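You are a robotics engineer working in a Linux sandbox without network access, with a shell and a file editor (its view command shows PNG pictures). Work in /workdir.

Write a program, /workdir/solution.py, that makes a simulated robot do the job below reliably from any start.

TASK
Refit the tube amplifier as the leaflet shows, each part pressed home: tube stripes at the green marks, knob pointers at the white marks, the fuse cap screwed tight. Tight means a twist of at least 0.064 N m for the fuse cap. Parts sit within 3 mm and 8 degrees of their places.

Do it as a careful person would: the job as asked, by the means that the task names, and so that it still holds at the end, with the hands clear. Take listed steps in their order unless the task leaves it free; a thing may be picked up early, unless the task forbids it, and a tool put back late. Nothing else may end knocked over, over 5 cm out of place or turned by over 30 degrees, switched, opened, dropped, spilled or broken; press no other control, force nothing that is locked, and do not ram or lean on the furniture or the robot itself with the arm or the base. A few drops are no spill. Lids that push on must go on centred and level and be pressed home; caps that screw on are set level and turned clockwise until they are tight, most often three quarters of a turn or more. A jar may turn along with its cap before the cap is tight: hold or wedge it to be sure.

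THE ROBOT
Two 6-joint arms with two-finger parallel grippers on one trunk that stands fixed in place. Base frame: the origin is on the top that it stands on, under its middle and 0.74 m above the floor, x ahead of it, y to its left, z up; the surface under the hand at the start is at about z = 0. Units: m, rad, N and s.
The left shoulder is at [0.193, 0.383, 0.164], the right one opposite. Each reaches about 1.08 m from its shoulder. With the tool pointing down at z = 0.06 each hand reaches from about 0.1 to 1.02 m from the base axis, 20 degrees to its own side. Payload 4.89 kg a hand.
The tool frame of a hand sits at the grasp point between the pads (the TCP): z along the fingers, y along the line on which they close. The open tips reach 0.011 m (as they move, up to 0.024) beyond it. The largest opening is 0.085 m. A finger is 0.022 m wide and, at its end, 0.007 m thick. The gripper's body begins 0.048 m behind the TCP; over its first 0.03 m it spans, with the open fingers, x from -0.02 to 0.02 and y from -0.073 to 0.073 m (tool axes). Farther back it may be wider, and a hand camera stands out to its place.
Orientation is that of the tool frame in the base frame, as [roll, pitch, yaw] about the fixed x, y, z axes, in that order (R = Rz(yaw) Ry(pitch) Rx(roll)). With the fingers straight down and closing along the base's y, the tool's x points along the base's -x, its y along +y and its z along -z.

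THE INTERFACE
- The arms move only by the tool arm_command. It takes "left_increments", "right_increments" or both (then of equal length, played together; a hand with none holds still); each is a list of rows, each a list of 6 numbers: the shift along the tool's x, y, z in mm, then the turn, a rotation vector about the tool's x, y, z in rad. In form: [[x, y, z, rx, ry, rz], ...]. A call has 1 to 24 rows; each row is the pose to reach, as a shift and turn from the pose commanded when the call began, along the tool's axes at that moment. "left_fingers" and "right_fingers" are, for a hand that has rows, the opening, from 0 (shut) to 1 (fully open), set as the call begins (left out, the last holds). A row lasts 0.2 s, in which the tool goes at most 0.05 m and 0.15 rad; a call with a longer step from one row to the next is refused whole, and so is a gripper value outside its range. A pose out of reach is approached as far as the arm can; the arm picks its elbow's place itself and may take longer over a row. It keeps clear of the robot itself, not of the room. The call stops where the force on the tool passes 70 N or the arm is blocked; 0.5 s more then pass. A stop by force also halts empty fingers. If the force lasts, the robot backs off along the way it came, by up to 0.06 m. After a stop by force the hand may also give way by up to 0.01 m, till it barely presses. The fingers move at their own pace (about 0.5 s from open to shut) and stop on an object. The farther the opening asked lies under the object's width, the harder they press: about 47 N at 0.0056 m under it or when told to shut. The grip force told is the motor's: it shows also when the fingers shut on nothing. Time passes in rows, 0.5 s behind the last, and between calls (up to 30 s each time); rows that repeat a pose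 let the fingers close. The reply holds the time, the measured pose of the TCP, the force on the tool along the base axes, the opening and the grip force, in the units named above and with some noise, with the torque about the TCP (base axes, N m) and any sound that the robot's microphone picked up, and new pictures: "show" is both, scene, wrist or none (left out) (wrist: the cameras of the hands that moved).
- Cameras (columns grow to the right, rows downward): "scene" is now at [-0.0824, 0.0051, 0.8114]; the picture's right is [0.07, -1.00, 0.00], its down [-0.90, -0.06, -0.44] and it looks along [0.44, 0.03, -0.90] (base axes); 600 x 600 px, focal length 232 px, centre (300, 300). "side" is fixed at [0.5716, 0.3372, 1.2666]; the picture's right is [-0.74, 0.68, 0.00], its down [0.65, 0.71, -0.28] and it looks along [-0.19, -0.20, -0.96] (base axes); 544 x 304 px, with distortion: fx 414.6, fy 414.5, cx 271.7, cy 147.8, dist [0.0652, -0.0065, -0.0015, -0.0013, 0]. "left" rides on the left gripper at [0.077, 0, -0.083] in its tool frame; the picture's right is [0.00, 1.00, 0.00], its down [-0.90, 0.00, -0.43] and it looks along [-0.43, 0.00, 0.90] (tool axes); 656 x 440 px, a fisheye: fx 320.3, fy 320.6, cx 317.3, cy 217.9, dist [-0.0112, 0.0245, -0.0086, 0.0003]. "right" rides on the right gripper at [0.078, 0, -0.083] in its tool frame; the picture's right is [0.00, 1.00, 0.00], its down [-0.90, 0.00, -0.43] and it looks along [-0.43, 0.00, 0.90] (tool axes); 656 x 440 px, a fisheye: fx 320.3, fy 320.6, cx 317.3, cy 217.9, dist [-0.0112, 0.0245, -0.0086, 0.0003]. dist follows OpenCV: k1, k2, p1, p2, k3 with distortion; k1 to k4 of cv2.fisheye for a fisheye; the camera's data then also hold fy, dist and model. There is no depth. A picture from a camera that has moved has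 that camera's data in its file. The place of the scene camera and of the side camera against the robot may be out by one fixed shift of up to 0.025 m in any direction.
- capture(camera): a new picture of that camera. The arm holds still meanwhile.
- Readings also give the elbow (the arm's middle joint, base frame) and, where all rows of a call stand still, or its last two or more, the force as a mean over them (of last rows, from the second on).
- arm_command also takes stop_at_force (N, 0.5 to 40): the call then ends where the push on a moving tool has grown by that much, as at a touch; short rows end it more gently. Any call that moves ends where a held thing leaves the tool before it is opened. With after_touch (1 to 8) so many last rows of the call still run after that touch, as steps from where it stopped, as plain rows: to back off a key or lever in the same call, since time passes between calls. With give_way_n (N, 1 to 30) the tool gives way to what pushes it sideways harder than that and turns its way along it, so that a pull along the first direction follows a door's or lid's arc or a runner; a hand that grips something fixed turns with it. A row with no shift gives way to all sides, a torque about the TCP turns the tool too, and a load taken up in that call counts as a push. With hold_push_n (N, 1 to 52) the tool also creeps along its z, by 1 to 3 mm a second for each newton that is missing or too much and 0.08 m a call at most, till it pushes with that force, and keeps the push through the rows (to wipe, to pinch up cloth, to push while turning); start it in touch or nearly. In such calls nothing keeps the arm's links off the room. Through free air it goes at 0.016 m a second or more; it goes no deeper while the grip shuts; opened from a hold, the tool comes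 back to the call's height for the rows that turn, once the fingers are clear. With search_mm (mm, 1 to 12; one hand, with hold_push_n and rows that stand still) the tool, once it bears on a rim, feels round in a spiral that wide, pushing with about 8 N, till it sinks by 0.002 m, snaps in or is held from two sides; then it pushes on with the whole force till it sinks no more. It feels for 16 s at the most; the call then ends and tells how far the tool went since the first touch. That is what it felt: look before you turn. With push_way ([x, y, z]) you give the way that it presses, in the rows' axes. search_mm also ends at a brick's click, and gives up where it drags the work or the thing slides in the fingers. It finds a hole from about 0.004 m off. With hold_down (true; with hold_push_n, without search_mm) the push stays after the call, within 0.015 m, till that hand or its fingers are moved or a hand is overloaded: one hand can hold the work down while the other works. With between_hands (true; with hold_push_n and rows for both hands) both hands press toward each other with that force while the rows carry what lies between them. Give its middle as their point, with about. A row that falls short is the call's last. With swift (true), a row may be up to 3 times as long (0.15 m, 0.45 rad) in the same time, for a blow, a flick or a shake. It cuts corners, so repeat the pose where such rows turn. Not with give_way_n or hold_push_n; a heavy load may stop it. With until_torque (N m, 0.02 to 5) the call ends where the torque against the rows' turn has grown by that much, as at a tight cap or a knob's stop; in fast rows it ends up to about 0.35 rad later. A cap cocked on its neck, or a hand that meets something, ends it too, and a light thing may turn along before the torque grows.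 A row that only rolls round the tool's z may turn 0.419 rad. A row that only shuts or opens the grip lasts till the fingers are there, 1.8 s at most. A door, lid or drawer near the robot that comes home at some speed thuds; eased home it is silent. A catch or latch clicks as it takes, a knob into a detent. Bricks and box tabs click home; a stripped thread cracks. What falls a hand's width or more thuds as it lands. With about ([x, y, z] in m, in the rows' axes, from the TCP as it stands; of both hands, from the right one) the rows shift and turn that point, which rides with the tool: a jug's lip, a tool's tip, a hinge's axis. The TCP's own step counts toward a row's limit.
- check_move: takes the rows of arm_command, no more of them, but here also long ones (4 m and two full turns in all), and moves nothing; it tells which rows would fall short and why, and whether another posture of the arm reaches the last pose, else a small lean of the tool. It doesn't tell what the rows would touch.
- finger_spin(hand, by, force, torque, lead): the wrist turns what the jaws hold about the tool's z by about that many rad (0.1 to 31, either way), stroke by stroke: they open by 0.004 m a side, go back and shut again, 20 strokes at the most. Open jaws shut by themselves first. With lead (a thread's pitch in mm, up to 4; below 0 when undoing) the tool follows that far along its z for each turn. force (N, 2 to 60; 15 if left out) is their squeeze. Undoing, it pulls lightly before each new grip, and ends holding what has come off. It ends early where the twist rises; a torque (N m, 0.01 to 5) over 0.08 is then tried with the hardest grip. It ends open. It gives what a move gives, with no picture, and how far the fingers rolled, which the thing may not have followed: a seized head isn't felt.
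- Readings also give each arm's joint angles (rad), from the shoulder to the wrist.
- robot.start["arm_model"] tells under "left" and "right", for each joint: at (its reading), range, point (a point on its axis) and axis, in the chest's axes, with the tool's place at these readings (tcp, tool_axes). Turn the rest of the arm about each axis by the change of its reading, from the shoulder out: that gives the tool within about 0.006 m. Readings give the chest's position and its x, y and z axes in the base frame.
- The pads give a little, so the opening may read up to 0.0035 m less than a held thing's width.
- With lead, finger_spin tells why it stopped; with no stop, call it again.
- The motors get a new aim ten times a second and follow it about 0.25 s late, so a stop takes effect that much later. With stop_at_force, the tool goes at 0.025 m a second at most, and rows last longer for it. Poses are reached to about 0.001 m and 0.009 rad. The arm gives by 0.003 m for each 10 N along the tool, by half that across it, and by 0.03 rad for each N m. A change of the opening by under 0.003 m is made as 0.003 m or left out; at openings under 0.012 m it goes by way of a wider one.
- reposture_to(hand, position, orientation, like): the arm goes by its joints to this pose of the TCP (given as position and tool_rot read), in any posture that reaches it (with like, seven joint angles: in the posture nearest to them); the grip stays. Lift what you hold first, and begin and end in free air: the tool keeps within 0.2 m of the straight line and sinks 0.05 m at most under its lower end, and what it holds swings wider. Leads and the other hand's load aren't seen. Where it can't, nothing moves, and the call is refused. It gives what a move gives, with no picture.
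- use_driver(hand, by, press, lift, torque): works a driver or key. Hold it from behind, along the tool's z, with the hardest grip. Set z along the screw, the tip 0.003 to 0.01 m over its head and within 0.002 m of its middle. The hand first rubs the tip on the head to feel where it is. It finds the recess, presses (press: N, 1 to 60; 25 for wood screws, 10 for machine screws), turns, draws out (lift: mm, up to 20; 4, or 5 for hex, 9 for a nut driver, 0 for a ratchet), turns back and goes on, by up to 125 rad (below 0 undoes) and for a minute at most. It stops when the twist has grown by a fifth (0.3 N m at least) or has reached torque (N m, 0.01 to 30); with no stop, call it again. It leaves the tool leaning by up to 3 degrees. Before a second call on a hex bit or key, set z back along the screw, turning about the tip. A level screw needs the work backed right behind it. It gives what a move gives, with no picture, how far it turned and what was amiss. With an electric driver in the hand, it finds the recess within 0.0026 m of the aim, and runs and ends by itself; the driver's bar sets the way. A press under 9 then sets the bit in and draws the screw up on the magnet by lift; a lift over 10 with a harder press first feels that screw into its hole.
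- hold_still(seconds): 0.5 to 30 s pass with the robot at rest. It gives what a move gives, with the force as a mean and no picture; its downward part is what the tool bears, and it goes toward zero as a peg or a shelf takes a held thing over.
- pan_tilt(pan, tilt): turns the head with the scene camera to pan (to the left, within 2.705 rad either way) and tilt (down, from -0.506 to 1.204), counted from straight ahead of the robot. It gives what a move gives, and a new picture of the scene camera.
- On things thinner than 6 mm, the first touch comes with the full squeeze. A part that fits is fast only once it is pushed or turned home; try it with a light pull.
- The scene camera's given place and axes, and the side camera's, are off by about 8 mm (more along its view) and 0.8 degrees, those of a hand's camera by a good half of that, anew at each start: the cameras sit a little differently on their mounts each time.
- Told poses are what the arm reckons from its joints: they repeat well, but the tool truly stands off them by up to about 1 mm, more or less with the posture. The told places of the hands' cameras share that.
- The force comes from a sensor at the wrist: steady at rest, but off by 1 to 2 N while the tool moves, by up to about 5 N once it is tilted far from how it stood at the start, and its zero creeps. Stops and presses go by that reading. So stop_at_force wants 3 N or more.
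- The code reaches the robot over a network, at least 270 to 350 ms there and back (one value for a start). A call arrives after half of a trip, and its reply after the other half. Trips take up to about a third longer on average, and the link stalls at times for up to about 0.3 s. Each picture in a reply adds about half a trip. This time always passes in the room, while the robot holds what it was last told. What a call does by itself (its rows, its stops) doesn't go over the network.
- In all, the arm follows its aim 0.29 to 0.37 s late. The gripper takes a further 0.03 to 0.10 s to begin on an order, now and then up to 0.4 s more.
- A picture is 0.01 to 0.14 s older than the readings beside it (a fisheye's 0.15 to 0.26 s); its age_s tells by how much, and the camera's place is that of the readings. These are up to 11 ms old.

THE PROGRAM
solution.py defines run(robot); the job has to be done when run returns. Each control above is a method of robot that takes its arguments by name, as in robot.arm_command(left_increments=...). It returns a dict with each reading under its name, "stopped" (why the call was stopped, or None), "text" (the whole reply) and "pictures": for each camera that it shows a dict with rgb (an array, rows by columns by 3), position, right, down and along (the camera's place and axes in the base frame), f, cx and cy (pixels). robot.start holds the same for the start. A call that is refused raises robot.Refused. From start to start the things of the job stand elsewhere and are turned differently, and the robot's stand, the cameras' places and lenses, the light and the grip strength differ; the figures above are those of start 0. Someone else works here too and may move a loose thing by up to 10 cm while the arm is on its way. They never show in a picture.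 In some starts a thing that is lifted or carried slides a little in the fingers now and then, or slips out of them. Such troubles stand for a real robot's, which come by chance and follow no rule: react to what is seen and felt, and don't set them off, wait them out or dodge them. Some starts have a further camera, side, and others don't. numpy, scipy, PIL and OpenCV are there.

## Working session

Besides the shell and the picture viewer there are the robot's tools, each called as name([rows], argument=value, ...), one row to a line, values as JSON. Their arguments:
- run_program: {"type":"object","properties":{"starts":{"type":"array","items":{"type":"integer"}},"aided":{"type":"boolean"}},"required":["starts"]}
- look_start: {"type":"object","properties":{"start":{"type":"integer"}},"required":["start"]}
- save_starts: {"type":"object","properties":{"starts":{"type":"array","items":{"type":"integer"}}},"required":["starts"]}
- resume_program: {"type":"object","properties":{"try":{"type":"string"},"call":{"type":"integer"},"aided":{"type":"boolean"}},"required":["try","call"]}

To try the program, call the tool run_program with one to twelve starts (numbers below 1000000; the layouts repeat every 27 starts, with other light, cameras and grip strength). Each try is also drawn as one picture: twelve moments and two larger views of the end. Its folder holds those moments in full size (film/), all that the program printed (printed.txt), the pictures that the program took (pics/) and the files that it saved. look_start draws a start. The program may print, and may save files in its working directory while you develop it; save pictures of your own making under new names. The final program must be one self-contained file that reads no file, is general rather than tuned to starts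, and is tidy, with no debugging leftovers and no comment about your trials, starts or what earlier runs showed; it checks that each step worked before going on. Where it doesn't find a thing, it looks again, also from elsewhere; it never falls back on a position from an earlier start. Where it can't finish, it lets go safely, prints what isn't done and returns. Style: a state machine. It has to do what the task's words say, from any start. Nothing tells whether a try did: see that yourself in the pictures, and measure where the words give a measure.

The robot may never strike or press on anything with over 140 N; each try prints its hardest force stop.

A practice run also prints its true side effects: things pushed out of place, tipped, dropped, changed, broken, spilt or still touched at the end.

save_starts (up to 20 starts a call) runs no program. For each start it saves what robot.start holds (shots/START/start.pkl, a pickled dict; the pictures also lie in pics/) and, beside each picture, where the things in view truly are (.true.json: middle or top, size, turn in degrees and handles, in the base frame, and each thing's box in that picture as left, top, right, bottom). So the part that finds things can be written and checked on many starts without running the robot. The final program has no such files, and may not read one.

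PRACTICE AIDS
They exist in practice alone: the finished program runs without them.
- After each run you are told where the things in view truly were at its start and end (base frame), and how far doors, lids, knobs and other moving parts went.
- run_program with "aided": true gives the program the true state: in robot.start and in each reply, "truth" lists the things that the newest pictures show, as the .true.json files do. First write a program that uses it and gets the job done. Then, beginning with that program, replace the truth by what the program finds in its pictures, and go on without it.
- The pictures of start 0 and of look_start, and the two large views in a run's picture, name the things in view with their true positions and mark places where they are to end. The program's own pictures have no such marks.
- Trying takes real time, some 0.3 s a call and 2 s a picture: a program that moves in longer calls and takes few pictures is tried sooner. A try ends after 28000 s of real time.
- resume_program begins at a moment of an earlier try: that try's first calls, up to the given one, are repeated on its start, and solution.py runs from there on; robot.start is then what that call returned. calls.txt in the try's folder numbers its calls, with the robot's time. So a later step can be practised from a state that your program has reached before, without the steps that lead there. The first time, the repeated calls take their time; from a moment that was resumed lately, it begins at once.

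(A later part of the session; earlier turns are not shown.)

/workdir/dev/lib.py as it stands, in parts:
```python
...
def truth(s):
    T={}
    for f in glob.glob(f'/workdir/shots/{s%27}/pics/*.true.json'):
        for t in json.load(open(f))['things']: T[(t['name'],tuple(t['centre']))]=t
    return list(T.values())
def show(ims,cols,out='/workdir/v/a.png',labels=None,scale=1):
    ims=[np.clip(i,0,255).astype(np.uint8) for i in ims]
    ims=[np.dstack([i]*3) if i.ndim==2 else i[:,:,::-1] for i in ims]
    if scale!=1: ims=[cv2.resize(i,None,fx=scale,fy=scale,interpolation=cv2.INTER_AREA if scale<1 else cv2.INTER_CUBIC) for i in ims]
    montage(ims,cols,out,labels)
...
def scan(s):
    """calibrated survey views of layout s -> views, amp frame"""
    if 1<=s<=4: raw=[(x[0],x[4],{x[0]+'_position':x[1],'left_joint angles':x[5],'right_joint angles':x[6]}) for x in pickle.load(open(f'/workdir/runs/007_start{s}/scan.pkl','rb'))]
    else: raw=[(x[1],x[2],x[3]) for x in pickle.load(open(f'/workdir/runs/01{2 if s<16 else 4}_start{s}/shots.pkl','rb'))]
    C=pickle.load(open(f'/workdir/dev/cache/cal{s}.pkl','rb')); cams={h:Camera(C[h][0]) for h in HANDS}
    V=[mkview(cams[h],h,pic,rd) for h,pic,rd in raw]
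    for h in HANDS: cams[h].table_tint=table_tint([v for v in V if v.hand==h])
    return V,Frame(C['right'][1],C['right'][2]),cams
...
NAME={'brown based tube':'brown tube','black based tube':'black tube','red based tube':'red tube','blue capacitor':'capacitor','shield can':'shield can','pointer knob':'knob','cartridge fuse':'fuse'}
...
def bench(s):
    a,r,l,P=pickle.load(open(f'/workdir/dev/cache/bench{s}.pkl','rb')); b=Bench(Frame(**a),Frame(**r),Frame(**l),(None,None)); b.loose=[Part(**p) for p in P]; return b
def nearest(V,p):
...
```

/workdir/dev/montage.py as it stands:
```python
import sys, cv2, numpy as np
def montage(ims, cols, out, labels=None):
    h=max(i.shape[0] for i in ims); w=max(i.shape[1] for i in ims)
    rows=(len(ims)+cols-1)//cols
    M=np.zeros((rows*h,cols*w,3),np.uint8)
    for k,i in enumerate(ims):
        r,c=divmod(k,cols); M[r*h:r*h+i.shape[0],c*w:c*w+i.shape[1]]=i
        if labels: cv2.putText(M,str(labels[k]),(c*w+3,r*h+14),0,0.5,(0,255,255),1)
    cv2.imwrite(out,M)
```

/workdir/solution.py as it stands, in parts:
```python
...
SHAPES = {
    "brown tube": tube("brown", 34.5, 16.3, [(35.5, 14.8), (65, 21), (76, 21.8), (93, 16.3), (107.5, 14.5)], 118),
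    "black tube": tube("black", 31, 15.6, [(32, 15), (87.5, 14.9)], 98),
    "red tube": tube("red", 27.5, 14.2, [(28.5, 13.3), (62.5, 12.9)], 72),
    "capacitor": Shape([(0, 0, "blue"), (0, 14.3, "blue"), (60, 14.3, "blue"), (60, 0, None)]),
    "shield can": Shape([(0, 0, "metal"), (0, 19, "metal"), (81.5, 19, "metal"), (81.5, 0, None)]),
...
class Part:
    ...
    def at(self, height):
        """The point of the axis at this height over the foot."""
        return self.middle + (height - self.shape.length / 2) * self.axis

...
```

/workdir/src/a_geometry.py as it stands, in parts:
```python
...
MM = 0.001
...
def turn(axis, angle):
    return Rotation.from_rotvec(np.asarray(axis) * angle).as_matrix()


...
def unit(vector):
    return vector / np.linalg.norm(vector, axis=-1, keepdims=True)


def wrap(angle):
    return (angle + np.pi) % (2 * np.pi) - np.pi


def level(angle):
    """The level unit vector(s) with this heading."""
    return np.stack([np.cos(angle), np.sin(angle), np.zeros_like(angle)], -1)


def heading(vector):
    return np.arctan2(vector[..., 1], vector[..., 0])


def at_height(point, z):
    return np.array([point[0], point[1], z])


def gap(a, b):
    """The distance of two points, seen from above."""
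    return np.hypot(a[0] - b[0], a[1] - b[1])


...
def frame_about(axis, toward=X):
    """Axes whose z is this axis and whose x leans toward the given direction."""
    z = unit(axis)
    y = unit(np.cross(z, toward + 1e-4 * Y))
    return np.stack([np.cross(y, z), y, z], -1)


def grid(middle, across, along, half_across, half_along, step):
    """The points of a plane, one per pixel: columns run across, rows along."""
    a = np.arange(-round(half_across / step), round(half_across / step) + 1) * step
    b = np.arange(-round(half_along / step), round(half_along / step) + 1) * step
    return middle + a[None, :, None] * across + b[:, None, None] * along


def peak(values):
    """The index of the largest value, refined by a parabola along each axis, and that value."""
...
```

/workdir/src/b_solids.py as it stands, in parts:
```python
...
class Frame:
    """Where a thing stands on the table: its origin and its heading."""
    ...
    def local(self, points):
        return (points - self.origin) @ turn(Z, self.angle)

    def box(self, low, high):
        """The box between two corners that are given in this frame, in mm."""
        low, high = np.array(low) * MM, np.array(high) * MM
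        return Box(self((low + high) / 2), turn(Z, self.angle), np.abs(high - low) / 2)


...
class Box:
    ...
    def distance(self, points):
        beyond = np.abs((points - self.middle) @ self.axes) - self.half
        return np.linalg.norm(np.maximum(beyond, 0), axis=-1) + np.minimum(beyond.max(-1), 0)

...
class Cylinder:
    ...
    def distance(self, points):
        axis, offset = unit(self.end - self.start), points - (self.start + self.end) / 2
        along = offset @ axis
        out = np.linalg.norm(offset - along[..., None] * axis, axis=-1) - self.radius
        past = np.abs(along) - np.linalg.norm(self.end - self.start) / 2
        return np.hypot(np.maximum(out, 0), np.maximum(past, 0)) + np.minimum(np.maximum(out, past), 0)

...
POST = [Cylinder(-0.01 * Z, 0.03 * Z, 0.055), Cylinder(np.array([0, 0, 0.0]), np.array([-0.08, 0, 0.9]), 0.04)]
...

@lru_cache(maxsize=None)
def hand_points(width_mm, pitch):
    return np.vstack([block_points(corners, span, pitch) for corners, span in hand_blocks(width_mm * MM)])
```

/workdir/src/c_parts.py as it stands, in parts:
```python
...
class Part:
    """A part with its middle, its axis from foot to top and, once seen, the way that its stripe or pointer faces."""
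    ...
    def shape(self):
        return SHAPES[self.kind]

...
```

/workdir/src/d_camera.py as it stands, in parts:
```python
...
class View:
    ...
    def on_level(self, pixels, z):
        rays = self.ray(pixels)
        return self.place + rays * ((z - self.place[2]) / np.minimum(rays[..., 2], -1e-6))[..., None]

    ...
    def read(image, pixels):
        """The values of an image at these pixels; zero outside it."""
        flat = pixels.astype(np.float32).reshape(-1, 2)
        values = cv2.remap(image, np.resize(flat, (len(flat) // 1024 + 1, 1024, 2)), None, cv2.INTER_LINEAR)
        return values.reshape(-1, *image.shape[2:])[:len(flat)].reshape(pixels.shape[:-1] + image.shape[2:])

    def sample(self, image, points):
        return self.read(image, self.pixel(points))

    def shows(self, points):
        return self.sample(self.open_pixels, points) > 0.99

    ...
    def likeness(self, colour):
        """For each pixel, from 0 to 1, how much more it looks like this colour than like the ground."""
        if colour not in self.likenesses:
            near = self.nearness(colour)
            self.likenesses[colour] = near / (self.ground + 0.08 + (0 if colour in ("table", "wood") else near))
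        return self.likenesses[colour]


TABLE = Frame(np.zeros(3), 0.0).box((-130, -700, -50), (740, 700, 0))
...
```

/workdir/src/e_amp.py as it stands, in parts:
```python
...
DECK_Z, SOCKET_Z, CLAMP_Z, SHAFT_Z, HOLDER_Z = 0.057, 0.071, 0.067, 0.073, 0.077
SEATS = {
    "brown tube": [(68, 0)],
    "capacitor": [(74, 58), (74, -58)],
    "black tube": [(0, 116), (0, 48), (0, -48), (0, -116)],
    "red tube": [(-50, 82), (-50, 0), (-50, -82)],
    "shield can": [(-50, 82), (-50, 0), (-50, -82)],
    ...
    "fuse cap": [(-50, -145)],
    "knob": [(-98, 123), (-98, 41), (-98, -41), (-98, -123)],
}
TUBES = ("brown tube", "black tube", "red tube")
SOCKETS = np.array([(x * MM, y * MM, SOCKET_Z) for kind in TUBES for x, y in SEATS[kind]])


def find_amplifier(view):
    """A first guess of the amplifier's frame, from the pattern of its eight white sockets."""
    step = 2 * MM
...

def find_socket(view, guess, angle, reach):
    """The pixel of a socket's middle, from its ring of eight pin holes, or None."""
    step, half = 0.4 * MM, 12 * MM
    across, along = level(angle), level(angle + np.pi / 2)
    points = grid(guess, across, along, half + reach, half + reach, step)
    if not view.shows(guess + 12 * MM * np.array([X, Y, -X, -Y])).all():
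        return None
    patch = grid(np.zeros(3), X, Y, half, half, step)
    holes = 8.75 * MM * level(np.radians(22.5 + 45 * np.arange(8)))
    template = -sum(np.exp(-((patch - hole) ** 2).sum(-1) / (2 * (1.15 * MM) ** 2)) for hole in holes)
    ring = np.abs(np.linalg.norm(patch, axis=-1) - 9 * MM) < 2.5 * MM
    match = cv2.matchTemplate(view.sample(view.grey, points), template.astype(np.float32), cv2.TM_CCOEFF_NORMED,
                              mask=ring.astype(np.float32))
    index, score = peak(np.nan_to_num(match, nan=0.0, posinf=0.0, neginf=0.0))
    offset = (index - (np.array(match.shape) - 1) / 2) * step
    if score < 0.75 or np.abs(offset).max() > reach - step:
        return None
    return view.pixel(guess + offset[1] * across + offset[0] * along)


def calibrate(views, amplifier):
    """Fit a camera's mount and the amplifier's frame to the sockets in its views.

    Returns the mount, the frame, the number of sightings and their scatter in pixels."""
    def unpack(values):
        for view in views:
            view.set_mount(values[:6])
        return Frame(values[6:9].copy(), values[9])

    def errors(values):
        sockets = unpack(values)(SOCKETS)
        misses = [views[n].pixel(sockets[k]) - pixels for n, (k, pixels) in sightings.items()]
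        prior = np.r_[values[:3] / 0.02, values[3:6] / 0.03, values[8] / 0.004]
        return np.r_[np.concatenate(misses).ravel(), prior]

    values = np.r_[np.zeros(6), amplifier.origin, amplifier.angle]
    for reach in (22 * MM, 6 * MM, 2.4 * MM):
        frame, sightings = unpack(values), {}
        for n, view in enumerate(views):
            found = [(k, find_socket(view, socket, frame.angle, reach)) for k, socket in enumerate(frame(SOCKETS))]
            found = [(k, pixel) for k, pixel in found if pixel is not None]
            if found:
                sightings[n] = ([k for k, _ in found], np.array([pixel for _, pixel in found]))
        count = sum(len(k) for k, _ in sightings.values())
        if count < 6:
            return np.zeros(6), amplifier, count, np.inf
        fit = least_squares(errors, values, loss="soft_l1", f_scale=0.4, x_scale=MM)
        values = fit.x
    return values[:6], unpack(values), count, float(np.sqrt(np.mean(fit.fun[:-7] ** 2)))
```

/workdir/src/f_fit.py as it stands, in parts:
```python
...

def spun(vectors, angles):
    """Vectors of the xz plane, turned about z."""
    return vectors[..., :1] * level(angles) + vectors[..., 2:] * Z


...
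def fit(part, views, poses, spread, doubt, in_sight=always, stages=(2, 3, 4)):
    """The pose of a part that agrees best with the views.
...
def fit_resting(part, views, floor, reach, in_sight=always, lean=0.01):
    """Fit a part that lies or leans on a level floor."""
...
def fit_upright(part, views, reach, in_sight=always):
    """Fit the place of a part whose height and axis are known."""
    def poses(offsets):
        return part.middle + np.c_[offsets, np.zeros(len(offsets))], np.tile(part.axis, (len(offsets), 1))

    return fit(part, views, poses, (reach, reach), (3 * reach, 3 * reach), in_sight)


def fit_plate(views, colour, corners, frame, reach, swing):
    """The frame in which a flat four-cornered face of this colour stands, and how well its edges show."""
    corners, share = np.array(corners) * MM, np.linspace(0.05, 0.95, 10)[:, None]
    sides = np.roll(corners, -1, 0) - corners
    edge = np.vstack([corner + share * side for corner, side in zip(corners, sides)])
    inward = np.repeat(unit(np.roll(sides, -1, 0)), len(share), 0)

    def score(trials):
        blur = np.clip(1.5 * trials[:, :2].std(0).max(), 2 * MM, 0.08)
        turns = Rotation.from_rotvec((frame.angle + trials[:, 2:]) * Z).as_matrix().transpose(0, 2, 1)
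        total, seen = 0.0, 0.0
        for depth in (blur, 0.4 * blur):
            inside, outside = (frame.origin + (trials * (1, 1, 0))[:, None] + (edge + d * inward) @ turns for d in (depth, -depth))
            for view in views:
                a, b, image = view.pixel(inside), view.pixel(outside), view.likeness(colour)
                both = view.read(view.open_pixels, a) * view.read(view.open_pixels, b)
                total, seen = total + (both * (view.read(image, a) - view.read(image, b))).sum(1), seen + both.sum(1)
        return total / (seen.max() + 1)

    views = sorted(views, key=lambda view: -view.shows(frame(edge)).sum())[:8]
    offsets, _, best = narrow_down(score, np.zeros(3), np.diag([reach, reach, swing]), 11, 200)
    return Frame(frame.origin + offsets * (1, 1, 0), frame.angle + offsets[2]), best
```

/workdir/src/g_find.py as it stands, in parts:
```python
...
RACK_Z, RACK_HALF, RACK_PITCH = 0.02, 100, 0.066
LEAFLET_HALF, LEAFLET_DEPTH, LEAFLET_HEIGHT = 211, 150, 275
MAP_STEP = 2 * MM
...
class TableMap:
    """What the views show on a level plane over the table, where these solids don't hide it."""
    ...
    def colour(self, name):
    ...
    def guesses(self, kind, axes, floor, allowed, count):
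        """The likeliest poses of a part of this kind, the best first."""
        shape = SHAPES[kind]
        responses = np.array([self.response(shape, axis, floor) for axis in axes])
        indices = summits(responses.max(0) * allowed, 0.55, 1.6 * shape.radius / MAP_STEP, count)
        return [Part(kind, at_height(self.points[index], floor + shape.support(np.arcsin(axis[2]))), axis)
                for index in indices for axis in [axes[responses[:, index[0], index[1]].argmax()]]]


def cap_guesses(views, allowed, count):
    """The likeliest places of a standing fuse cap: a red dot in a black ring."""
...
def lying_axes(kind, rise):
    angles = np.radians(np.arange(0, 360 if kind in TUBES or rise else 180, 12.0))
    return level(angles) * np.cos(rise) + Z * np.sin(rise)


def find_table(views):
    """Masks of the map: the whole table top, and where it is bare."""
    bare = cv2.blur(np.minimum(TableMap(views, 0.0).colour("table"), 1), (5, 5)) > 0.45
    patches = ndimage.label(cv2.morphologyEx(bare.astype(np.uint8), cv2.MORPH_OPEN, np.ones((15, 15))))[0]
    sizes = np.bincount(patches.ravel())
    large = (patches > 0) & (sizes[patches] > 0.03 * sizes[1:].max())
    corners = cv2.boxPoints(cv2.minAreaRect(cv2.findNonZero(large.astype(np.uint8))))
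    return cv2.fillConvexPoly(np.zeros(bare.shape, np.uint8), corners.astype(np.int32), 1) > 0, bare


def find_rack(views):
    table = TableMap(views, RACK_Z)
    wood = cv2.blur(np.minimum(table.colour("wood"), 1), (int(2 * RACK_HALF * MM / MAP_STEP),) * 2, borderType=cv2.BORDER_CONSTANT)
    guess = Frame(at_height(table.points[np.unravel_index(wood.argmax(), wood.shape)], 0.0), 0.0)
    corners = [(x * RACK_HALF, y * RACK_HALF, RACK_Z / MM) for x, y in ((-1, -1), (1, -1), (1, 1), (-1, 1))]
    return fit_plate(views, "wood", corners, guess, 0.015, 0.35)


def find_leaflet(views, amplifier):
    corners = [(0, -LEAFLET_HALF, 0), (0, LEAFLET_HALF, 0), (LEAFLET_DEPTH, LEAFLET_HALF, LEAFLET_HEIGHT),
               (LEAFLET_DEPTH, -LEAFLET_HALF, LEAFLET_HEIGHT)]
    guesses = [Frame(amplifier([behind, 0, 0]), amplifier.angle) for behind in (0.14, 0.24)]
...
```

```bash
cd /workdir && export OMP_NUM_THREADS=1 OPENBLAS_NUM_THREADS=1 && cat > src/h_bench.py <<'E'


# ---------------------------------------------------------------- the bench

LYING = TUBES + ("capacitor", "shield can")
LEAST_SCORE = {"brown tube": 0.35, "black tube": 0.39, "red tube": 0.37, "capacitor": 0.45, "shield can": 0.37,
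               "fuse": 0.1, "fuse cap": 0.38, "knob": 0.37}
LEAST_SCORE_IN_RACK = {"brown tube": 0.29, "black tube": 0.19, "red tube": 0.28}
RACK_FLOOR = {"fuse": 0.004, **dict.fromkeys(TUBES, 0.006)}


def standing(kind, place, floor):
    return Part(kind, at_height(place, floor + SHAPES[kind].length / 2), Z)


class Bench:
    """Where the fixtures stand, and which parts lie loose or are fitted."""

    def __init__(self, amplifier):
        self.amplifier, self.rack, self.leaflet = amplifier, None, None
        self.top = self.bare = None
        self.loose, self.fitted, self.mistakes = [], [], []

    def large_solids(self):
        amplifier, leaflet = self.amplifier, self.leaflet
        lean = np.arctan2(LEAFLET_DEPTH, LEAFLET_HEIGHT)
        board = Box(leaflet(np.array([LEAFLET_DEPTH / 2 + 4, 0, LEAFLET_HEIGHT / 2]) * MM), turn(Z, leaflet.angle) @ turn(Y, lean),
                    np.array([5, LEAFLET_HALF, np.hypot(LEAFLET_DEPTH, LEAFLET_HEIGHT) / 2 + 4]) * MM)
        back = leaflet.box((LEAFLET_DEPTH / 2, -LEAFLET_HALF, 0), (LEAFLET_DEPTH + 10, LEAFLET_HALF, LEAFLET_HEIGHT / 2))
        transformers = [amplifier.box((48, side * 97, 57), (102, side * 163, 117)) for side in (-1, 1)]
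        return [amplifier.box((-117, -166, 0), (108, 166, 57)), board, back] + transformers

    def rack_solid(self):
        return self.rack.box((-RACK_HALF, -RACK_HALF, 0), (RACK_HALF, RACK_HALF, RACK_Z / MM))

    def fittings(self):
        """The sockets, clamps, shafts and the fuse holder."""
        sizes = {"brown tube": (17, SOCKET_Z), "black tube": (17, SOCKET_Z), "red tube": (17, SOCKET_Z),
                 "capacitor": (18, CLAMP_Z), "fuse": (8.5, HOLDER_Z), "knob": (5, SHAFT_Z)}
        return [Cylinder(self.amplifier([x * MM, y * MM, DECK_Z]), self.amplifier([x * MM, y * MM, top]), radius * MM)
                for kind, (radius, top) in sizes.items() for x, y in SEATS[kind]]

    def fitted_parts(self):
        return [standing(kind, self.amplifier([x * MM, y * MM, 0]), HOME_Z[kind]) for kind, (x, y) in self.fitted]

    def solids(self, leave_out=None):
        parts = [solid for part in self.loose + self.fitted_parts() if part is not leave_out for solid in part.solids()]
        return self.large_solids() + [self.rack_solid()] + self.fittings() + POST + parts

    def in_sight(self, points, eye):
        """Which points no fixture hides from the eye."""
        sight_lines = points[:, None] + unit(eye - points)[:, None] * np.geomspace(2 * MM, 0.16, 16)[:, None]
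        return np.all([solid.distance(sight_lines).min(1) > 0 for solid in self.large_solids() + [self.rack_solid()]], 0)

    def in_rack(self, part):
        return part.axis[2] > 0.95 and np.abs(self.rack.local(part.middle)[:2]).max() < RACK_HALF * MM and part.kind in RACK_FLOOR

    def missing(self, kind):
        return len(SEATS[kind]) - sum(part.kind == kind for part in self.loose + self.fitted_parts())

    def merit(self, part):
        """By how much a fit is better than it has to be."""
        return part.score - (LEAST_SCORE_IN_RACK if part.kind in TUBES and self.in_rack(part) else LEAST_SCORE)[part.kind]

    def is_possible(self, part):
        """Whether a part is over the table, in nothing else, and not where a closer look has refuted it."""
        core = np.array([part.at(share * part.shape.length) for share in (0.3, 0.5, 0.7)])
        return (read_map(self.top, part.middle) and all(solid.distance(core).min() > 0.4 * part.shape.radius for solid in self.solids())
                and not any(wrong.kind == part.kind and gap(wrong.middle, part.middle) < 0.01 for wrong in self.mistakes))

    def accept(self, candidates):
        """Add the best of these fits, as far as parts of their kinds are missing."""
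        for part in sorted(candidates, key=self.merit, reverse=True):
            if self.merit(part) > 0 and self.missing(part.kind) and self.is_possible(part):
                self.loose.append(part)

    def find_in_rack(self, views):
        """Add the tubes and the fuse that stand in the rack's holes."""
        holes = [self.rack([x * RACK_PITCH, y * RACK_PITCH, 0]) for x, y in product((-1, 0, 1), repeat=2)]
        self.accept([fit_upright(standing(kind, hole, RACK_FLOOR[kind]), views, MM, self.in_sight)
                     for hole in holes for kind in TUBES if self.missing(kind)])
        holes = [hole for hole in holes if all(gap(hole, part.middle) > 0.02 for part in self.loose)]
        if self.missing("fuse") and holes:
            table = TableMap(views, RACK_Z)
            wood = [table.colour("wood")[np.linalg.norm((table.points - hole)[..., :2], axis=-1) < 9 * MM].mean() for hole in holes]
            self.loose.append(standing("fuse", holes[np.argmax(wood)], RACK_FLOOR["fuse"]))

    def unclaimed(self, table):
        """The places of a map that lie over the table top and in nothing known."""
        return self.top & np.all([solid.distance(table.points) > 4 * MM for solid in self.solids()], 0)

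    def find_flat(self, views, table, spare):
        """Add parts that stand or lie flat on the table, from so many more guesses than there are parts missing."""
        allowed, fits = self.unclaimed(table), []
        for kind in filter(self.missing, SEATS):
            count = self.missing(kind) + spare
            if kind in LYING:
                guesses = table.guesses(kind, lying_axes(kind, SHAPES[kind].resting_rise), 0.0, allowed, count)
                fits += [fit_resting(guess, views, 0.0, 4 * MM, self.in_sight) for guess in guesses]
            elif kind != "fuse":
                guesses = table.guesses(kind, [Z], 0.0, allowed, count) if kind == "knob" else cap_guesses(views, allowed, count)
                fits += [fit_upright(guess, views, 3 * MM, self.in_sight) for guess in guesses]
        self.accept(fits)

    def find_leaning(self, views):
        table = TableMap(views, 0.028, self.large_solids())
        allowed = self.unclaimed(table)
        self.accept([fit_resting(guess, views, 0.0, 5 * MM, self.in_sight, lean=0.2)
                     for kind in filter(self.missing, LYING) for rise in (-0.7, -0.3, 0.3, 0.7)
                     for guess in table.guesses(kind, lying_axes(kind, rise), 0.0, allowed, 2)])

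    def survey(self, views):
        """Find the rack, the leaflet and all loose parts anew."""
        self.rack, self.leaflet = find_rack(views)[0], find_leaflet(views, self.amplifier)[0]
        self.top, self.bare = find_table(views)
        self.loose = []
        self.find_in_rack(views)
        table = TableMap(views, 0.015, self.large_solids())
        for spare in (2, 6):
            self.find_flat(views, table, spare)
        if any(map(self.missing, LYING)):
            self.find_leaning(views)
E
python3 - <<'E'
p='/workdir/src/g_find.py'; s=open(p).read()
s=s.replace('''    return cv2.fillConvexPoly(np.zeros(bare.shape, np.uint8), corners.astype(np.int32), 1) > 0, bare''','''    top = cv2.fillConvexPoly(np.zeros(bare.shape, np.uint8), corners.astype(np.int32), 1)
    return cv2.erode(top, np.ones((21, 21))) > 0, bare


def read_map(mask, point):
    column, row = np.round((point - TABLE.middle + TABLE.half)[:2] / MAP_STEP).astype(int)
    return 0 <= row < mask.shape[0] and 0 <= column < mask.shape[1] and mask[row, column]''').replace("* allowed, 0.55,","* allowed, 0.4,")
open(p,'w').write(s)
p='/workdir/src/e_amp.py'; s=open(p).read()
s=s.replace('''TUBES = (''','''# The height of a part's foot where it meets its seat, and where it is home.
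MOUTH_Z = {**dict.fromkeys(SEATS, SOCKET_Z), "capacitor": CLAMP_Z, "fuse": HOLDER_Z, "fuse cap": HOLDER_Z, "knob": SHAFT_Z}
HOME_Z = {**dict.fromkeys(SEATS, DECK_Z), "capacitor": 0.056, "fuse cap": 0.066, "knob": 0.0595}
TUBES = (''')
open(p,'w').write(s)
p='/workdir/dev/lib.py'; s=open(p).read()
s=s.replace("b=Bench(Frame(**a),Frame(**r),Frame(**l),(None,None)); b.loose","b=Bench(Frame(**a)); b.rack,b.leaflet,b.top,b.bare=Frame(**r),Frame(**l),t,u; b.loose").replace("a,r,l,P=","a,r,l,P,t,u=")
open(p,'w').write(s)
E
cd dev; cat > t9.py <<'E'
from lib import *
from multiprocessing import Pool
def one(s):
    V,amp,_=scan(s); t=time.process_time(); b=Bench(amp); b.survey(V); T=truth(s); out=[]
    for o in T:
        k=NAME[o['name']]; c=np.array(o['centre']); m=min([p for p in b.loose if p.kind==k],key=lambda p:gap(p.middle,c),default=None)
        e=np.linalg.norm(m.middle-c)*1000 if m else 999
        if e>3: out.append((k,o['centre'],round(float(e),1),m and round(m.score,2)))
    pickle.dump((b.amplifier.__dict__,b.rack.__dict__,b.leaflet.__dict__,[p.__dict__ for p in b.loose],b.top,b.bare),open(f'cache/bench{s}.pkl','wb'))
    M={k:b.missing(k) for k in SEATS if b.missing(k)}
    if M or out: print(s,round(time.process_time()-t,1),M,out,flush=True)
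if __name__=='__main__':
    Pool(2).map(one,[int(a) for a in sys.argv[1:]] or range(27),1)
E
time python3 t9.py
```

```text
0 18.2 {} [('shield can', [0.528, -0.452, 0.019], 4.2, 0.56)]
6 21.9 {} [('black tube', [0.462, 0.254, 0.015], 5.2, 0.41), ('knob', [0.214, -0.297, 0.01], 3.2, 0.52)]
9 20.8 {} [('shield can', [0.078, -0.24, 0.019], 7.9, 0.47)]
11 29.2 {} [('red tube', [0.397, 0.244, 0.033], 4.5, 0.42)]
15 19.5 {'knob': 1} []
16 18.6 {} [('shield can', [0.508, -0.198, 0.019], 3.5, 0.52)]
17 17.4 {} [('capacitor', [0.136, -0.209, 0.015], 3.1, 0.68)]
25 16.4 {'knob': 1} [('knob', [0.019, -0.291, 0.01], 91.7, 0.45)]
real	5m19.038s
user	8m50.161s
sys	0m5.330s
```

```bash
cd /workdir/dev && export OMP_NUM_THREADS=1 OPENBLAS_NUM_THREADS=1 && cat > t16.py <<'E'
from lib import *
# averaged top view of the deck's front part
tot=0;W=0
for s in range(0,27,2):
    V,amp,_=scan(s); C=pickle.load(open(f'cache/cal{s}.pkl','rb'))
    for v in V:
        a=Frame(C[v.hand][1],C[v.hand][2]); P=a(grid(np.array([-0.07,0,0.057]),-Y,-X,0.17,0.05,0.00025))
        w=v.shows(P)*(0.3**2/((P-v.place)**2).sum(-1))**4
        tot=tot+v.sample(v.rgb.astype(np.float32),P)*w[...,None]; W=W+w
im=tot/W[...,None]; g=im.min(2)
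for y in (123,41,-41,-123):
    r0,c0=int((-70+77+50)*4),int((170-y)*4); sub=g[r0-32:r0+33,c0-24:c0+25]; sub=np.clip(sub-np.median(sub),0,None); m=sub>0.5*sub.max(); c=ndimage.center_of_mass(sub*m)
    print(y,-77-(c[0]-32)/4,y-(c[1]-24)/4,m.any(1).sum()/4,m.any(0).sum()/4)
show([im*1.2],1)
E
python3 t16.py
```

```text
123 -77.42988495502237 123.809604267137 7.25 3.25
41 -77.43920640766025 40.88965392247351 7.25 3.0
-41 -77.34827778640224 -41.00525253999713 7.5 3.25
-123 -77.35446268445577 -123.88884647696582 7.5 3.0
```

View /workdir/v/a.png

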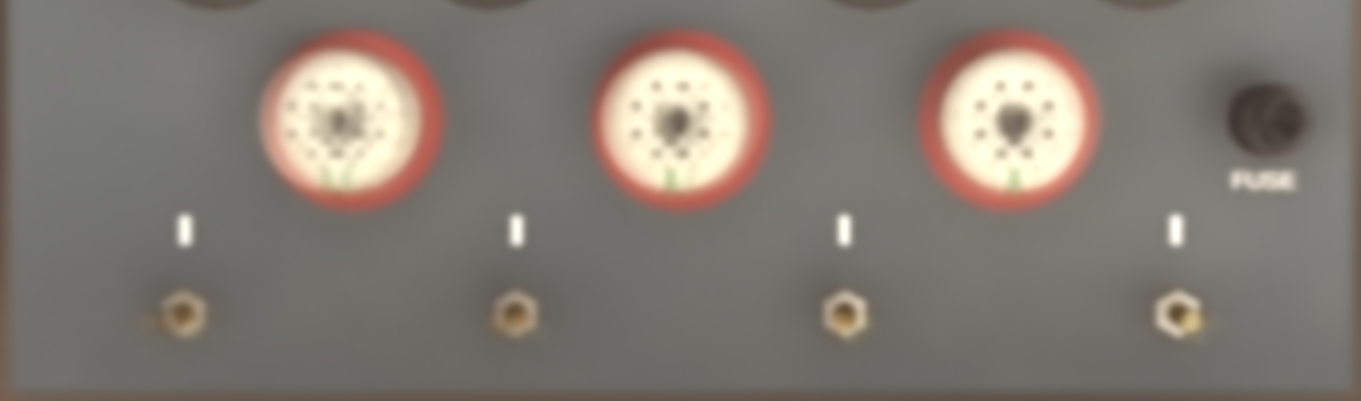

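```bash
cd /workdir/dev && export OMP_NUM_THREADS=1 OPENBLAS_NUM_THREADS=1 && cat > t16.py <<'E'
from lib import *
spots_=[(-98,124,73),(-98,41,73),(-98,-41,73),(-98,-124,73),(-98,-124,59),(-50,-145,77),(74,58,67),(74,-58,67),(74,-58,57),(0,48,71),(-50,0,71),(68,0,71)]
tot=[0]*len(spots_);W=[0]*len(spots_)
for s in range(0,27,2):
    V,amp,_=scan(s); C=pickle.load(open(f'cache/cal{s}.pkl','rb'))
    for v in V:
        a=Frame(C[v.hand][1],C[v.hand][2])
        for k,p in enumerate(spots_):
            P=a(grid(np.array(p)*MM,-Y,-X,0.02,0.02,0.0002)); d=a(np.array(p)*MM)-v.place
            w=v.shows(P)*(0.3**2/(d@d))**3*(abs(d[2])/np.linalg.norm(d))**8
            tot[k]=tot[k]+v.sample(v.rgb.astype(np.float32),P)*w[...,None]; W[k]=W[k]+w
ims=[]
for k,p in enumerate(spots_):
    im=tot[k]/W[k][...,None]; im=np.clip(im*(2.2 if k==5 else 1),0,255).astype(np.uint8)
    for r in {73:[3],59:[3,6],77:[3.5,5.5],67:[15,18],57:[15],71:[4,17]}[p[2]]: cv2.circle(im,(100,100),int(r*5),(0,255,255),1)
    ims.append(im)
show(ims,6,labels=[str(p) for p in spots_])
E
python3 t16.py
```

```text
(no output)
```

View /workdir/v/a.png

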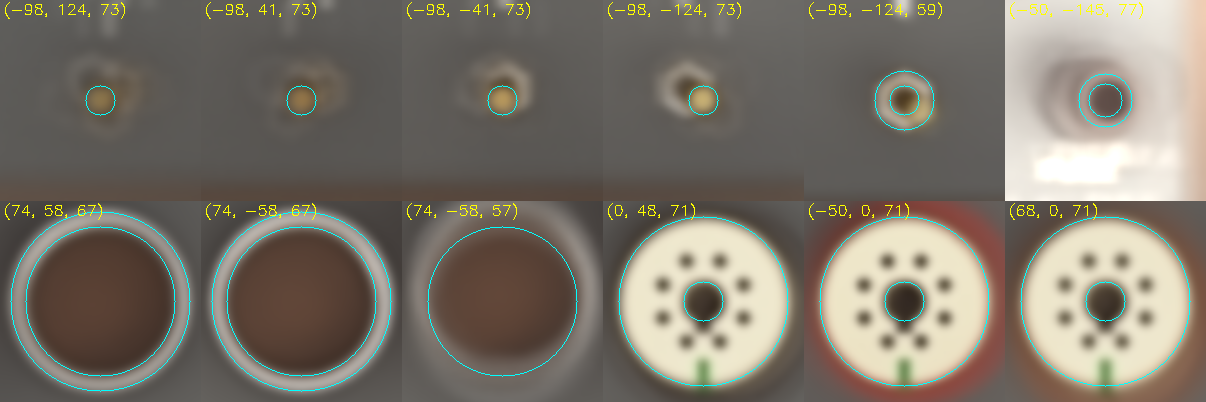

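```bash
cd /workdir && export OMP_NUM_THREADS=1 OPENBLAS_NUM_THREADS=1 && python3 - <<'E'
p='/workdir/src/e_amp.py'; s=open(p).read()
s=s.replace("(-98, 123)","(-98, 124)").replace("(-98, -123)","(-98, -124)")
s=s.replace('''for x, y in SEATS[kind]])
''','''for x, y in SEATS[kind]])
LANDMARKS = np.vstack([SOCKETS, [(-77.4 * MM, y * MM, DECK_Z) for _, y in SEATS["knob"]]])
DECK_CORNERS = [(-117, -166, 57), (108, -166, 57), (108, 166, 57), (-117, 166, 57)]
PATTERN_STEP = 0.4 * MM
''',1)
a=s.index("def find_socket"); b=s.index("def calibrate")
s=s[:a]+'''@lru_cache(maxsize=None)
def landmark_pattern(is_socket):
    """A socket's ring of eight pin holes or a knob's white mark, with the mask of what counts in it."""
    patch = grid(np.zeros(3), X, Y, 12 * MM, 12 * MM, PATTERN_STEP) / MM
    if is_socket:
        holes = 8.75 * level(np.radians(22.5 + 45 * np.arange(8)))
        pattern = -sum(np.exp(-((patch - hole) ** 2).sum(-1) / (2 * 1.15 ** 2)) for hole in holes)
        mask = np.abs(np.linalg.norm(patch, axis=-1) - 9) < 2.5
    else:
        pattern = ndimage.gaussian_filter((np.abs(patch) < (3.5, 1.4, 1)).all(-1) * 1.0, 1.2)
        mask = (np.abs(patch) < (5.5, 5, 1)).all(-1)
    return pattern.astype(np.float32), mask.astype(np.float32)


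def find_landmark(view, amplifier, number, reach):
    """The pixel of a landmark that lies within reach of where it is expected, or None."""
    guess, across, along = amplifier(LANDMARKS[number]), level(amplifier.angle), level(amplifier.angle + np.pi / 2)
    if not view.shows(guess + 10 * MM * np.array([X, Y, -X, -Y])).all():
        return None
    pattern, mask = landmark_pattern(number < len(SOCKETS))
    image = view.sample(view.grey, grid(guess, across, along, 12 * MM + reach, 12 * MM + reach, PATTERN_STEP))
    match = cv2.matchTemplate(image, pattern, cv2.TM_CCOEFF_NORMED, mask=mask)
    index, score = peak(np.nan_to_num(match, nan=0.0, posinf=0.0, neginf=0.0))
    offset = (index - (np.array(match.shape) - 1) / 2) * PATTERN_STEP
    if score < (0.75 if number < len(SOCKETS) else 0.85) or np.abs(offset).max() > reach - PATTERN_STEP:
        return None
    return view.pixel(guess + offset[1] * across + offset[0] * along)


def locate(views, amplifier, reach, near):
    """The amplifier's frame by the landmarks in these views, those near a point counting most, and how many agree."""
    sightings = [(k, view.on_level(pixel, LANDMARKS[k, 2])) for view in views for k in range(len(LANDMARKS))
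                 for pixel in [find_landmark(view, amplifier, k, reach)] if pixel is not None]
    if not sightings:
        return amplifier, 0
    marks, seen = LANDMARKS[[k for k, _ in sightings]], np.array([place for _, place in sightings])
    weights = 1 / np.hypot(1, np.linalg.norm((seen - near)[:, :2], axis=1, keepdims=True) / 0.05)
    frame = lambda values: Frame(amplifier.origin + values * (1, 1, 0), amplifier.angle + values[2])
    misses = lambda values: (frame(values)(marks) - seen)[:, :2] / MM
    values = least_squares(lambda values: np.r_[(misses(values) * weights).ravel(), 0.1 * values[2] / reach],
                           np.zeros(3), loss="soft_l1", f_scale=0.3, x_scale=MM).x
    return frame(values), int((np.linalg.norm(misses(values), axis=1) < 1.5).sum())


'''+s[b:]
s=s.replace("[(k, find_socket(view, socket, frame.angle, reach)) for k, socket in enumerate(frame(SOCKETS))]","[(k, find_landmark(view, frame, k, reach)) for k in range(len(SOCKETS))]")
s=s.replace("values[8] / 0.004","values[8] / 0.002")
open(p,'w').write(s)

p='/workdir/src/f_fit.py'; s=open(p).read()
s=s.replace('''def fit_plate(''','''def fit_held(part, tool, views, reach):
    """Fit a part between the pads of a tool with these axes.  They leave it free to shift and turn along them."""
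    def poses(offsets):
        return part.middle + offsets[:, :3] @ tool.T, Rotation.from_rotvec(offsets[:, 3:] @ tool.T[:2]).apply(part.axis)

    swing = reach / max(part.shape.length, 0.05)
    spread = np.array([reach, 0.5 * MM, reach, 0.01, 1.5 * swing])
    return fit(part, views, poses, spread, 2 * spread, stages=(3, 4, 5))


def fit_plate(''')
s+='''

def find_mark(part, view, in_sight=always):
    """The way that a tube's white stripe or a knob's dark pointer faces, and how clearly the view shows it."""
    shape, axes = part.shape, frame_about(part.axis, view.place - part.middle)
    angles = np.radians(np.arange(-200, 201))
    if part.kind == "knob":
        line, sign = np.linspace([4.5 * MM, 0, shape.length / 2], [9.5 * MM, 0, shape.length / 2], 8), -1
    else:
        base = shape.colours.index("glass")
        line, sign = np.linspace(shape.corners[base - 1] + 2.5 * MM * Z, shape.corners[base] - 2.5 * MM * Z, 8), 1
    points = part.middle + spun(line[:, None], angles) @ axes.T
    seen = view.shows(points) & in_sight(points.reshape(-1, 3), view.place).reshape(8, -1)
    if part.kind != "knob":
        seen &= (level(angles) @ axes.T * unit(view.place - points)).sum(-1) > 0.12
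    light = np.ma.masked_array(sign * view.sample(view.tint, points)[..., 1:].sum(-1), ~seen | (seen.sum(0) < 3))
    profile = np.ma.median(light, 0).filled(np.nan)
    mean = np.convolve(profile, np.ones(9) / 9, "same")
    rise = np.nan_to_num(mean[20:-20] - np.maximum(mean[4:-36], mean[36:-4]))
    best = 20 + rise.argmax()
    window = slice(best - 16, best + 17)
    excess = np.nan_to_num(profile[window] - mean[best] + 0.7 * rise.max()).clip(1e-9)
    return axes @ level(np.average(angles[window], weights=excess)), float(rise.max())


def top_evidence(part, view, in_sight=always):
    """Above zero where the end of a can or capacitor that the view shows confirms its axis, below where it reverses it.

    The top of a can has a small hole and its foot is wide open; only the foot of a capacitor is blue."""
    side = np.sign((view.place - part.middle) @ part.axis)
    end = part.middle + side * part.shape.length / 2 * part.axis
    circle = level(np.linspace(0, 2 * np.pi, 24, endpoint=False)) @ frame_about(part.axis).T
    slant = side * unit(view.place - end) @ part.axis
    if slant < 0.3 or not (view.shows(end + 9 * MM * circle) & in_sight(end + 9 * MM * circle, view.place)).all():
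        return 0.0
    if part.kind == "capacitor":
        return side * slant * (1 - 2 * view.sample(view.likeness("blue"), end + 5 * MM * circle).mean())
    middles = end + np.array(list(product(np.arange(-2, 2.1, 0.5), repeat=2))) @ frame_about(part.axis, view.place - end).T[:2] * MM
    rings = view.sample(view.tint, middles[:, None, None] + np.array([3.5, 6.5, 10.5, 13.5])[:, None, None] * MM * circle)
    inner, rim, outer = np.median(np.linalg.norm(np.diff(rings, axis=1) / (0.1, 0.1, 0.3), axis=-1), -1).T
    return side * slant * np.tanh(2 * ((rim - (inner + outer) / 2).max() - HOLE_CONTRAST))
'''
s=s.replace("def spun(vectors","HOLE_CONTRAST = 0.3\n\n\ndef spun(vectors",1)
open(p,'w').write(s)
E
cd dev; cat > t17.py <<'E'
from lib import *
from multiprocessing import Pool
def one(s):
    V,amp,_=scan(s); b=bench(s); T=truth(s); out=[]
    for o in T:
        k=NAME[o['name']]; c=np.array(o['centre']); m=min([p for p in b.loose if p.kind==k],key=lambda p:gap(p.middle,c))
        if gap(m.middle,c)>0.003: continue
        yaw=np.radians(o['yaw'])
        for v in V:
            d=np.linalg.norm(v.place-c)
            if d>0.42 or not v.shows(c[None])[0]: continue
            if k=='knob' or (k in TUBES and m.axis[2]>0.9):
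                w,st=find_mark(m,v,b.in_sight); t=yaw+(np.pi/2 if k=='knob' else -np.pi/2)
                out.append((k,np.degrees(wrap(heading(w)-t)),st,np.degrees(wrap(heading(v.place-c)-t))))
            if k in('shield can','capacitor'):
                p=replace(m,axis=m.axis*np.sign(m.axis@level(yaw))); e=top_evidence(p,v,b.in_sight); side=np.sign((v.place-c)@p.axis)
                if e: out.append((k,side,e*side/(side*unit(v.place-p.middle-side*p.shape.length/2*p.axis)@p.axis),0))
    return out
if __name__=='__main__':
    R=sum(Pool(2).map(one,range(27),1),[])
    for k in TUBES+('knob',):
        A=np.array([r[1:] for r in R if r[0]==k]); good=abs(A[:,0])<10
        print(k,len(A),'good',good.sum(),'err',np.round(np.percentile(A[good&(A[:,1]>0.25),0],[5,50,95]),1),'strength good',np.round(np.percentile(A[good,1],[0,10,50,90]),2),'bad',np.round(np.percentile(A[~good,1],[50,90,99,100]),2))
    for k in('shield can','capacitor'):
        A=np.array([r[1:] for r in R if r[0]==k])
        for sd in(1,-1): print(k,sd,(A[:,0]==sd).sum(),np.round(np.percentile(A[A[:,0]==sd,1],[0,5,25,50,75,95,100]),2))
E
time python3 t17.py
```

```text
brown tube 71 good 35 err [-6.8 -0.2  7.1] strength good [0.   0.25 0.58 0.79] bad [0.01 0.06 0.27 0.35]
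black tube 213 good 75 err [-5.8  2.6  7.6] strength good [0.   0.13 0.51 0.88] bad [0.   0.05 0.2  0.36]
red tube 202 good 36 err [-1.7  2.3  6.1] strength good [0.   0.01 0.31 0.58] bad [0.01 0.04 0.08 0.09]
knob 132 good 117 err [-8.2  1.5  8. ] strength good [0.02 0.21 0.34 0.45] bad [0.25 0.41 0.52 0.54]
shield can 1 7 [-0.12 -0.11  0.02  0.13  0.19  0.24  0.25]
shield can -1 4 [-0.42 -0.42 -0.41 -0.33 -0.23 -0.16 -0.14]
capacitor 1 15 [-0.72 -0.72 -0.58  0.68  0.77  0.89  0.91]
capacitor -1 6 [0.97 0.97 0.98 0.98 0.99 1.   1.  ]
real	0m13.346s
user	0m23.835s
sys	0m0.748s
```

```bash
cd /workdir && df -h . | tail -1; du -sh runs; ls runs/013_start12 runs/013_start12/pics | head -20; head -c 900 runs/013_start12/calls.txt; echo; grep -h "short" runs/009_start0/printed.txt runs/010_start0/printed.txt | cut -c1-400 | head; grep -h CHK runs/010_start0/printed.txt | cut -c1-600; grep -h "turned\|cap touch\|pushed\|more\|still" runs/011_start0/printed.txt | cut -c1-210 | (head -5; echo ...; tail -8)
```

```text
/dev/vda        252G  2.6G   79G   4% /
1007M	runs
runs/013_start12:
calls.txt
film
film.png
pics
printed.txt
shots.pkl
solution.py

runs/013_start12/pics:
000_left.json
000_left.png
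000_right.json
000_right.png
000_scene.json
000_scene.png
000_side.json
000_side.png
005_right.json
005_right.png
1 1.2 s arm_command
2 3.1 s arm_command
3 5.2 s arm_command
4 7.3 s arm_command
5 11.2 s arm_command
6 14.9 s arm_command
7 18.6 s arm_command
8 22.5 s arm_command
9 27.4 s arm_command
10 32.2 s arm_command
11 36.1 s arm_command
12 39.8 s arm_command
13 43.5 s arm_command
14 47.4 s arm_command
15 52.2 s arm_command
16 56.0 s arm_command
17 58.3 s arm_command
18 59.5 s arm_command
19 61.6 s arm_command
20 65.3 s arm_command
21 67.7 s arm_command
22 68.8 s arm_command
23 70.9 s arm_command
24 76.6 s arm_command
25 77.9 s arm_command
26 80.3 s arm_command
27 81.5 s arm_command
28 83.5 s arm_command
29 86.3 s arm_command
30 88.6 s arm_command
31 89.7 s arm_command
32 91.8 s arm_command
33 95.5 s arm_command
34 97.8 s arm_command
35 99.0 s arm_command
36 101.0 s arm_command
37 106.8 s arm_command
38 108.3 s arm_command
39 110.6 s arm_command
40 111.8 s arm_command
41 113.9 s arm_command
42 11
CHK {'stopped': None, 'text': "left hand would fall short: row 1 (row 1: the arm would meet the robot's body; short by 0.039 m and 0.0 rad; no clear posture reaches the last pose from here; it does with the tool turned by [-0.192, 0.192, 0.0] rad about the base axes)", 'left hand would fall short': "row 1 (row 1: the arm would meet the robot's body; short by 0.039 m and 0.0 rad; no clear posture r
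low [258.8 388.6 113.8] F [-0.6, -0.1, 0.7] T [0.01, -0.09, 0.01] w 0.0851 0.0 yaw 0.5 ["left hand out of reach, approached as far as the arm can: row 3 (row 3: the arm would meet the robot's body; short by 0.008 m and 0.0 rad)"]
CHK {'stopped': None, 'text': "left hand would fall short: row 1 (row 1: the arm would meet the robot's body; short by 0.039 m and 0.0 rad; no clear posture reaches the last pose from here; it does with the tool turned by [-0.192, 0.192, 0.0] rad about the base axes)", 'left hand would fall short': "row 1 (row 1: the arm would meet the robot's body; short by 0.039 m and 0.0 rad; no clear posture reaches the last pose from here; it does with the tool turned by [-0.192, 0.192, 0.0] rad about the base axes)"}
CHK {'stopped': None, 'text': 'every row is in reach', 'every row is in reach': ''}
cap touch [304.7 -94.6 110.7] F [0.2, -0.5, 1.0] T [0.0, 0.03, 0.03] w 0.0203 46.5 yaw 89.7 ["stopped in row 13 (right hand): touch's "]
pushed [304.7 -94.7 110.5] F [-1.1, -1.5, 5.6] T [-0.09, 0.06, 0.03] w 0.0203 47.0 yaw 89.7 
turned [304.3 -95.7 106.4] F [-3.3, -5.0, 1.8] T [0.07, -0.05, 0.02] w 0.0209 46.1 yaw 45.2 
turned [304.4 -95.8 106.2] F [-3.9, -4.9, 4.6] T [-0.1, -0.05, 0.02] w 0.0209 46.8 yaw 0.3 
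turned [304.8 -95.  104.9] F [-1.1, -1.4, 2.8] T [0.02, 0.0, 0.01] w 0.0203 46.6 yaw 45.8 
...
```

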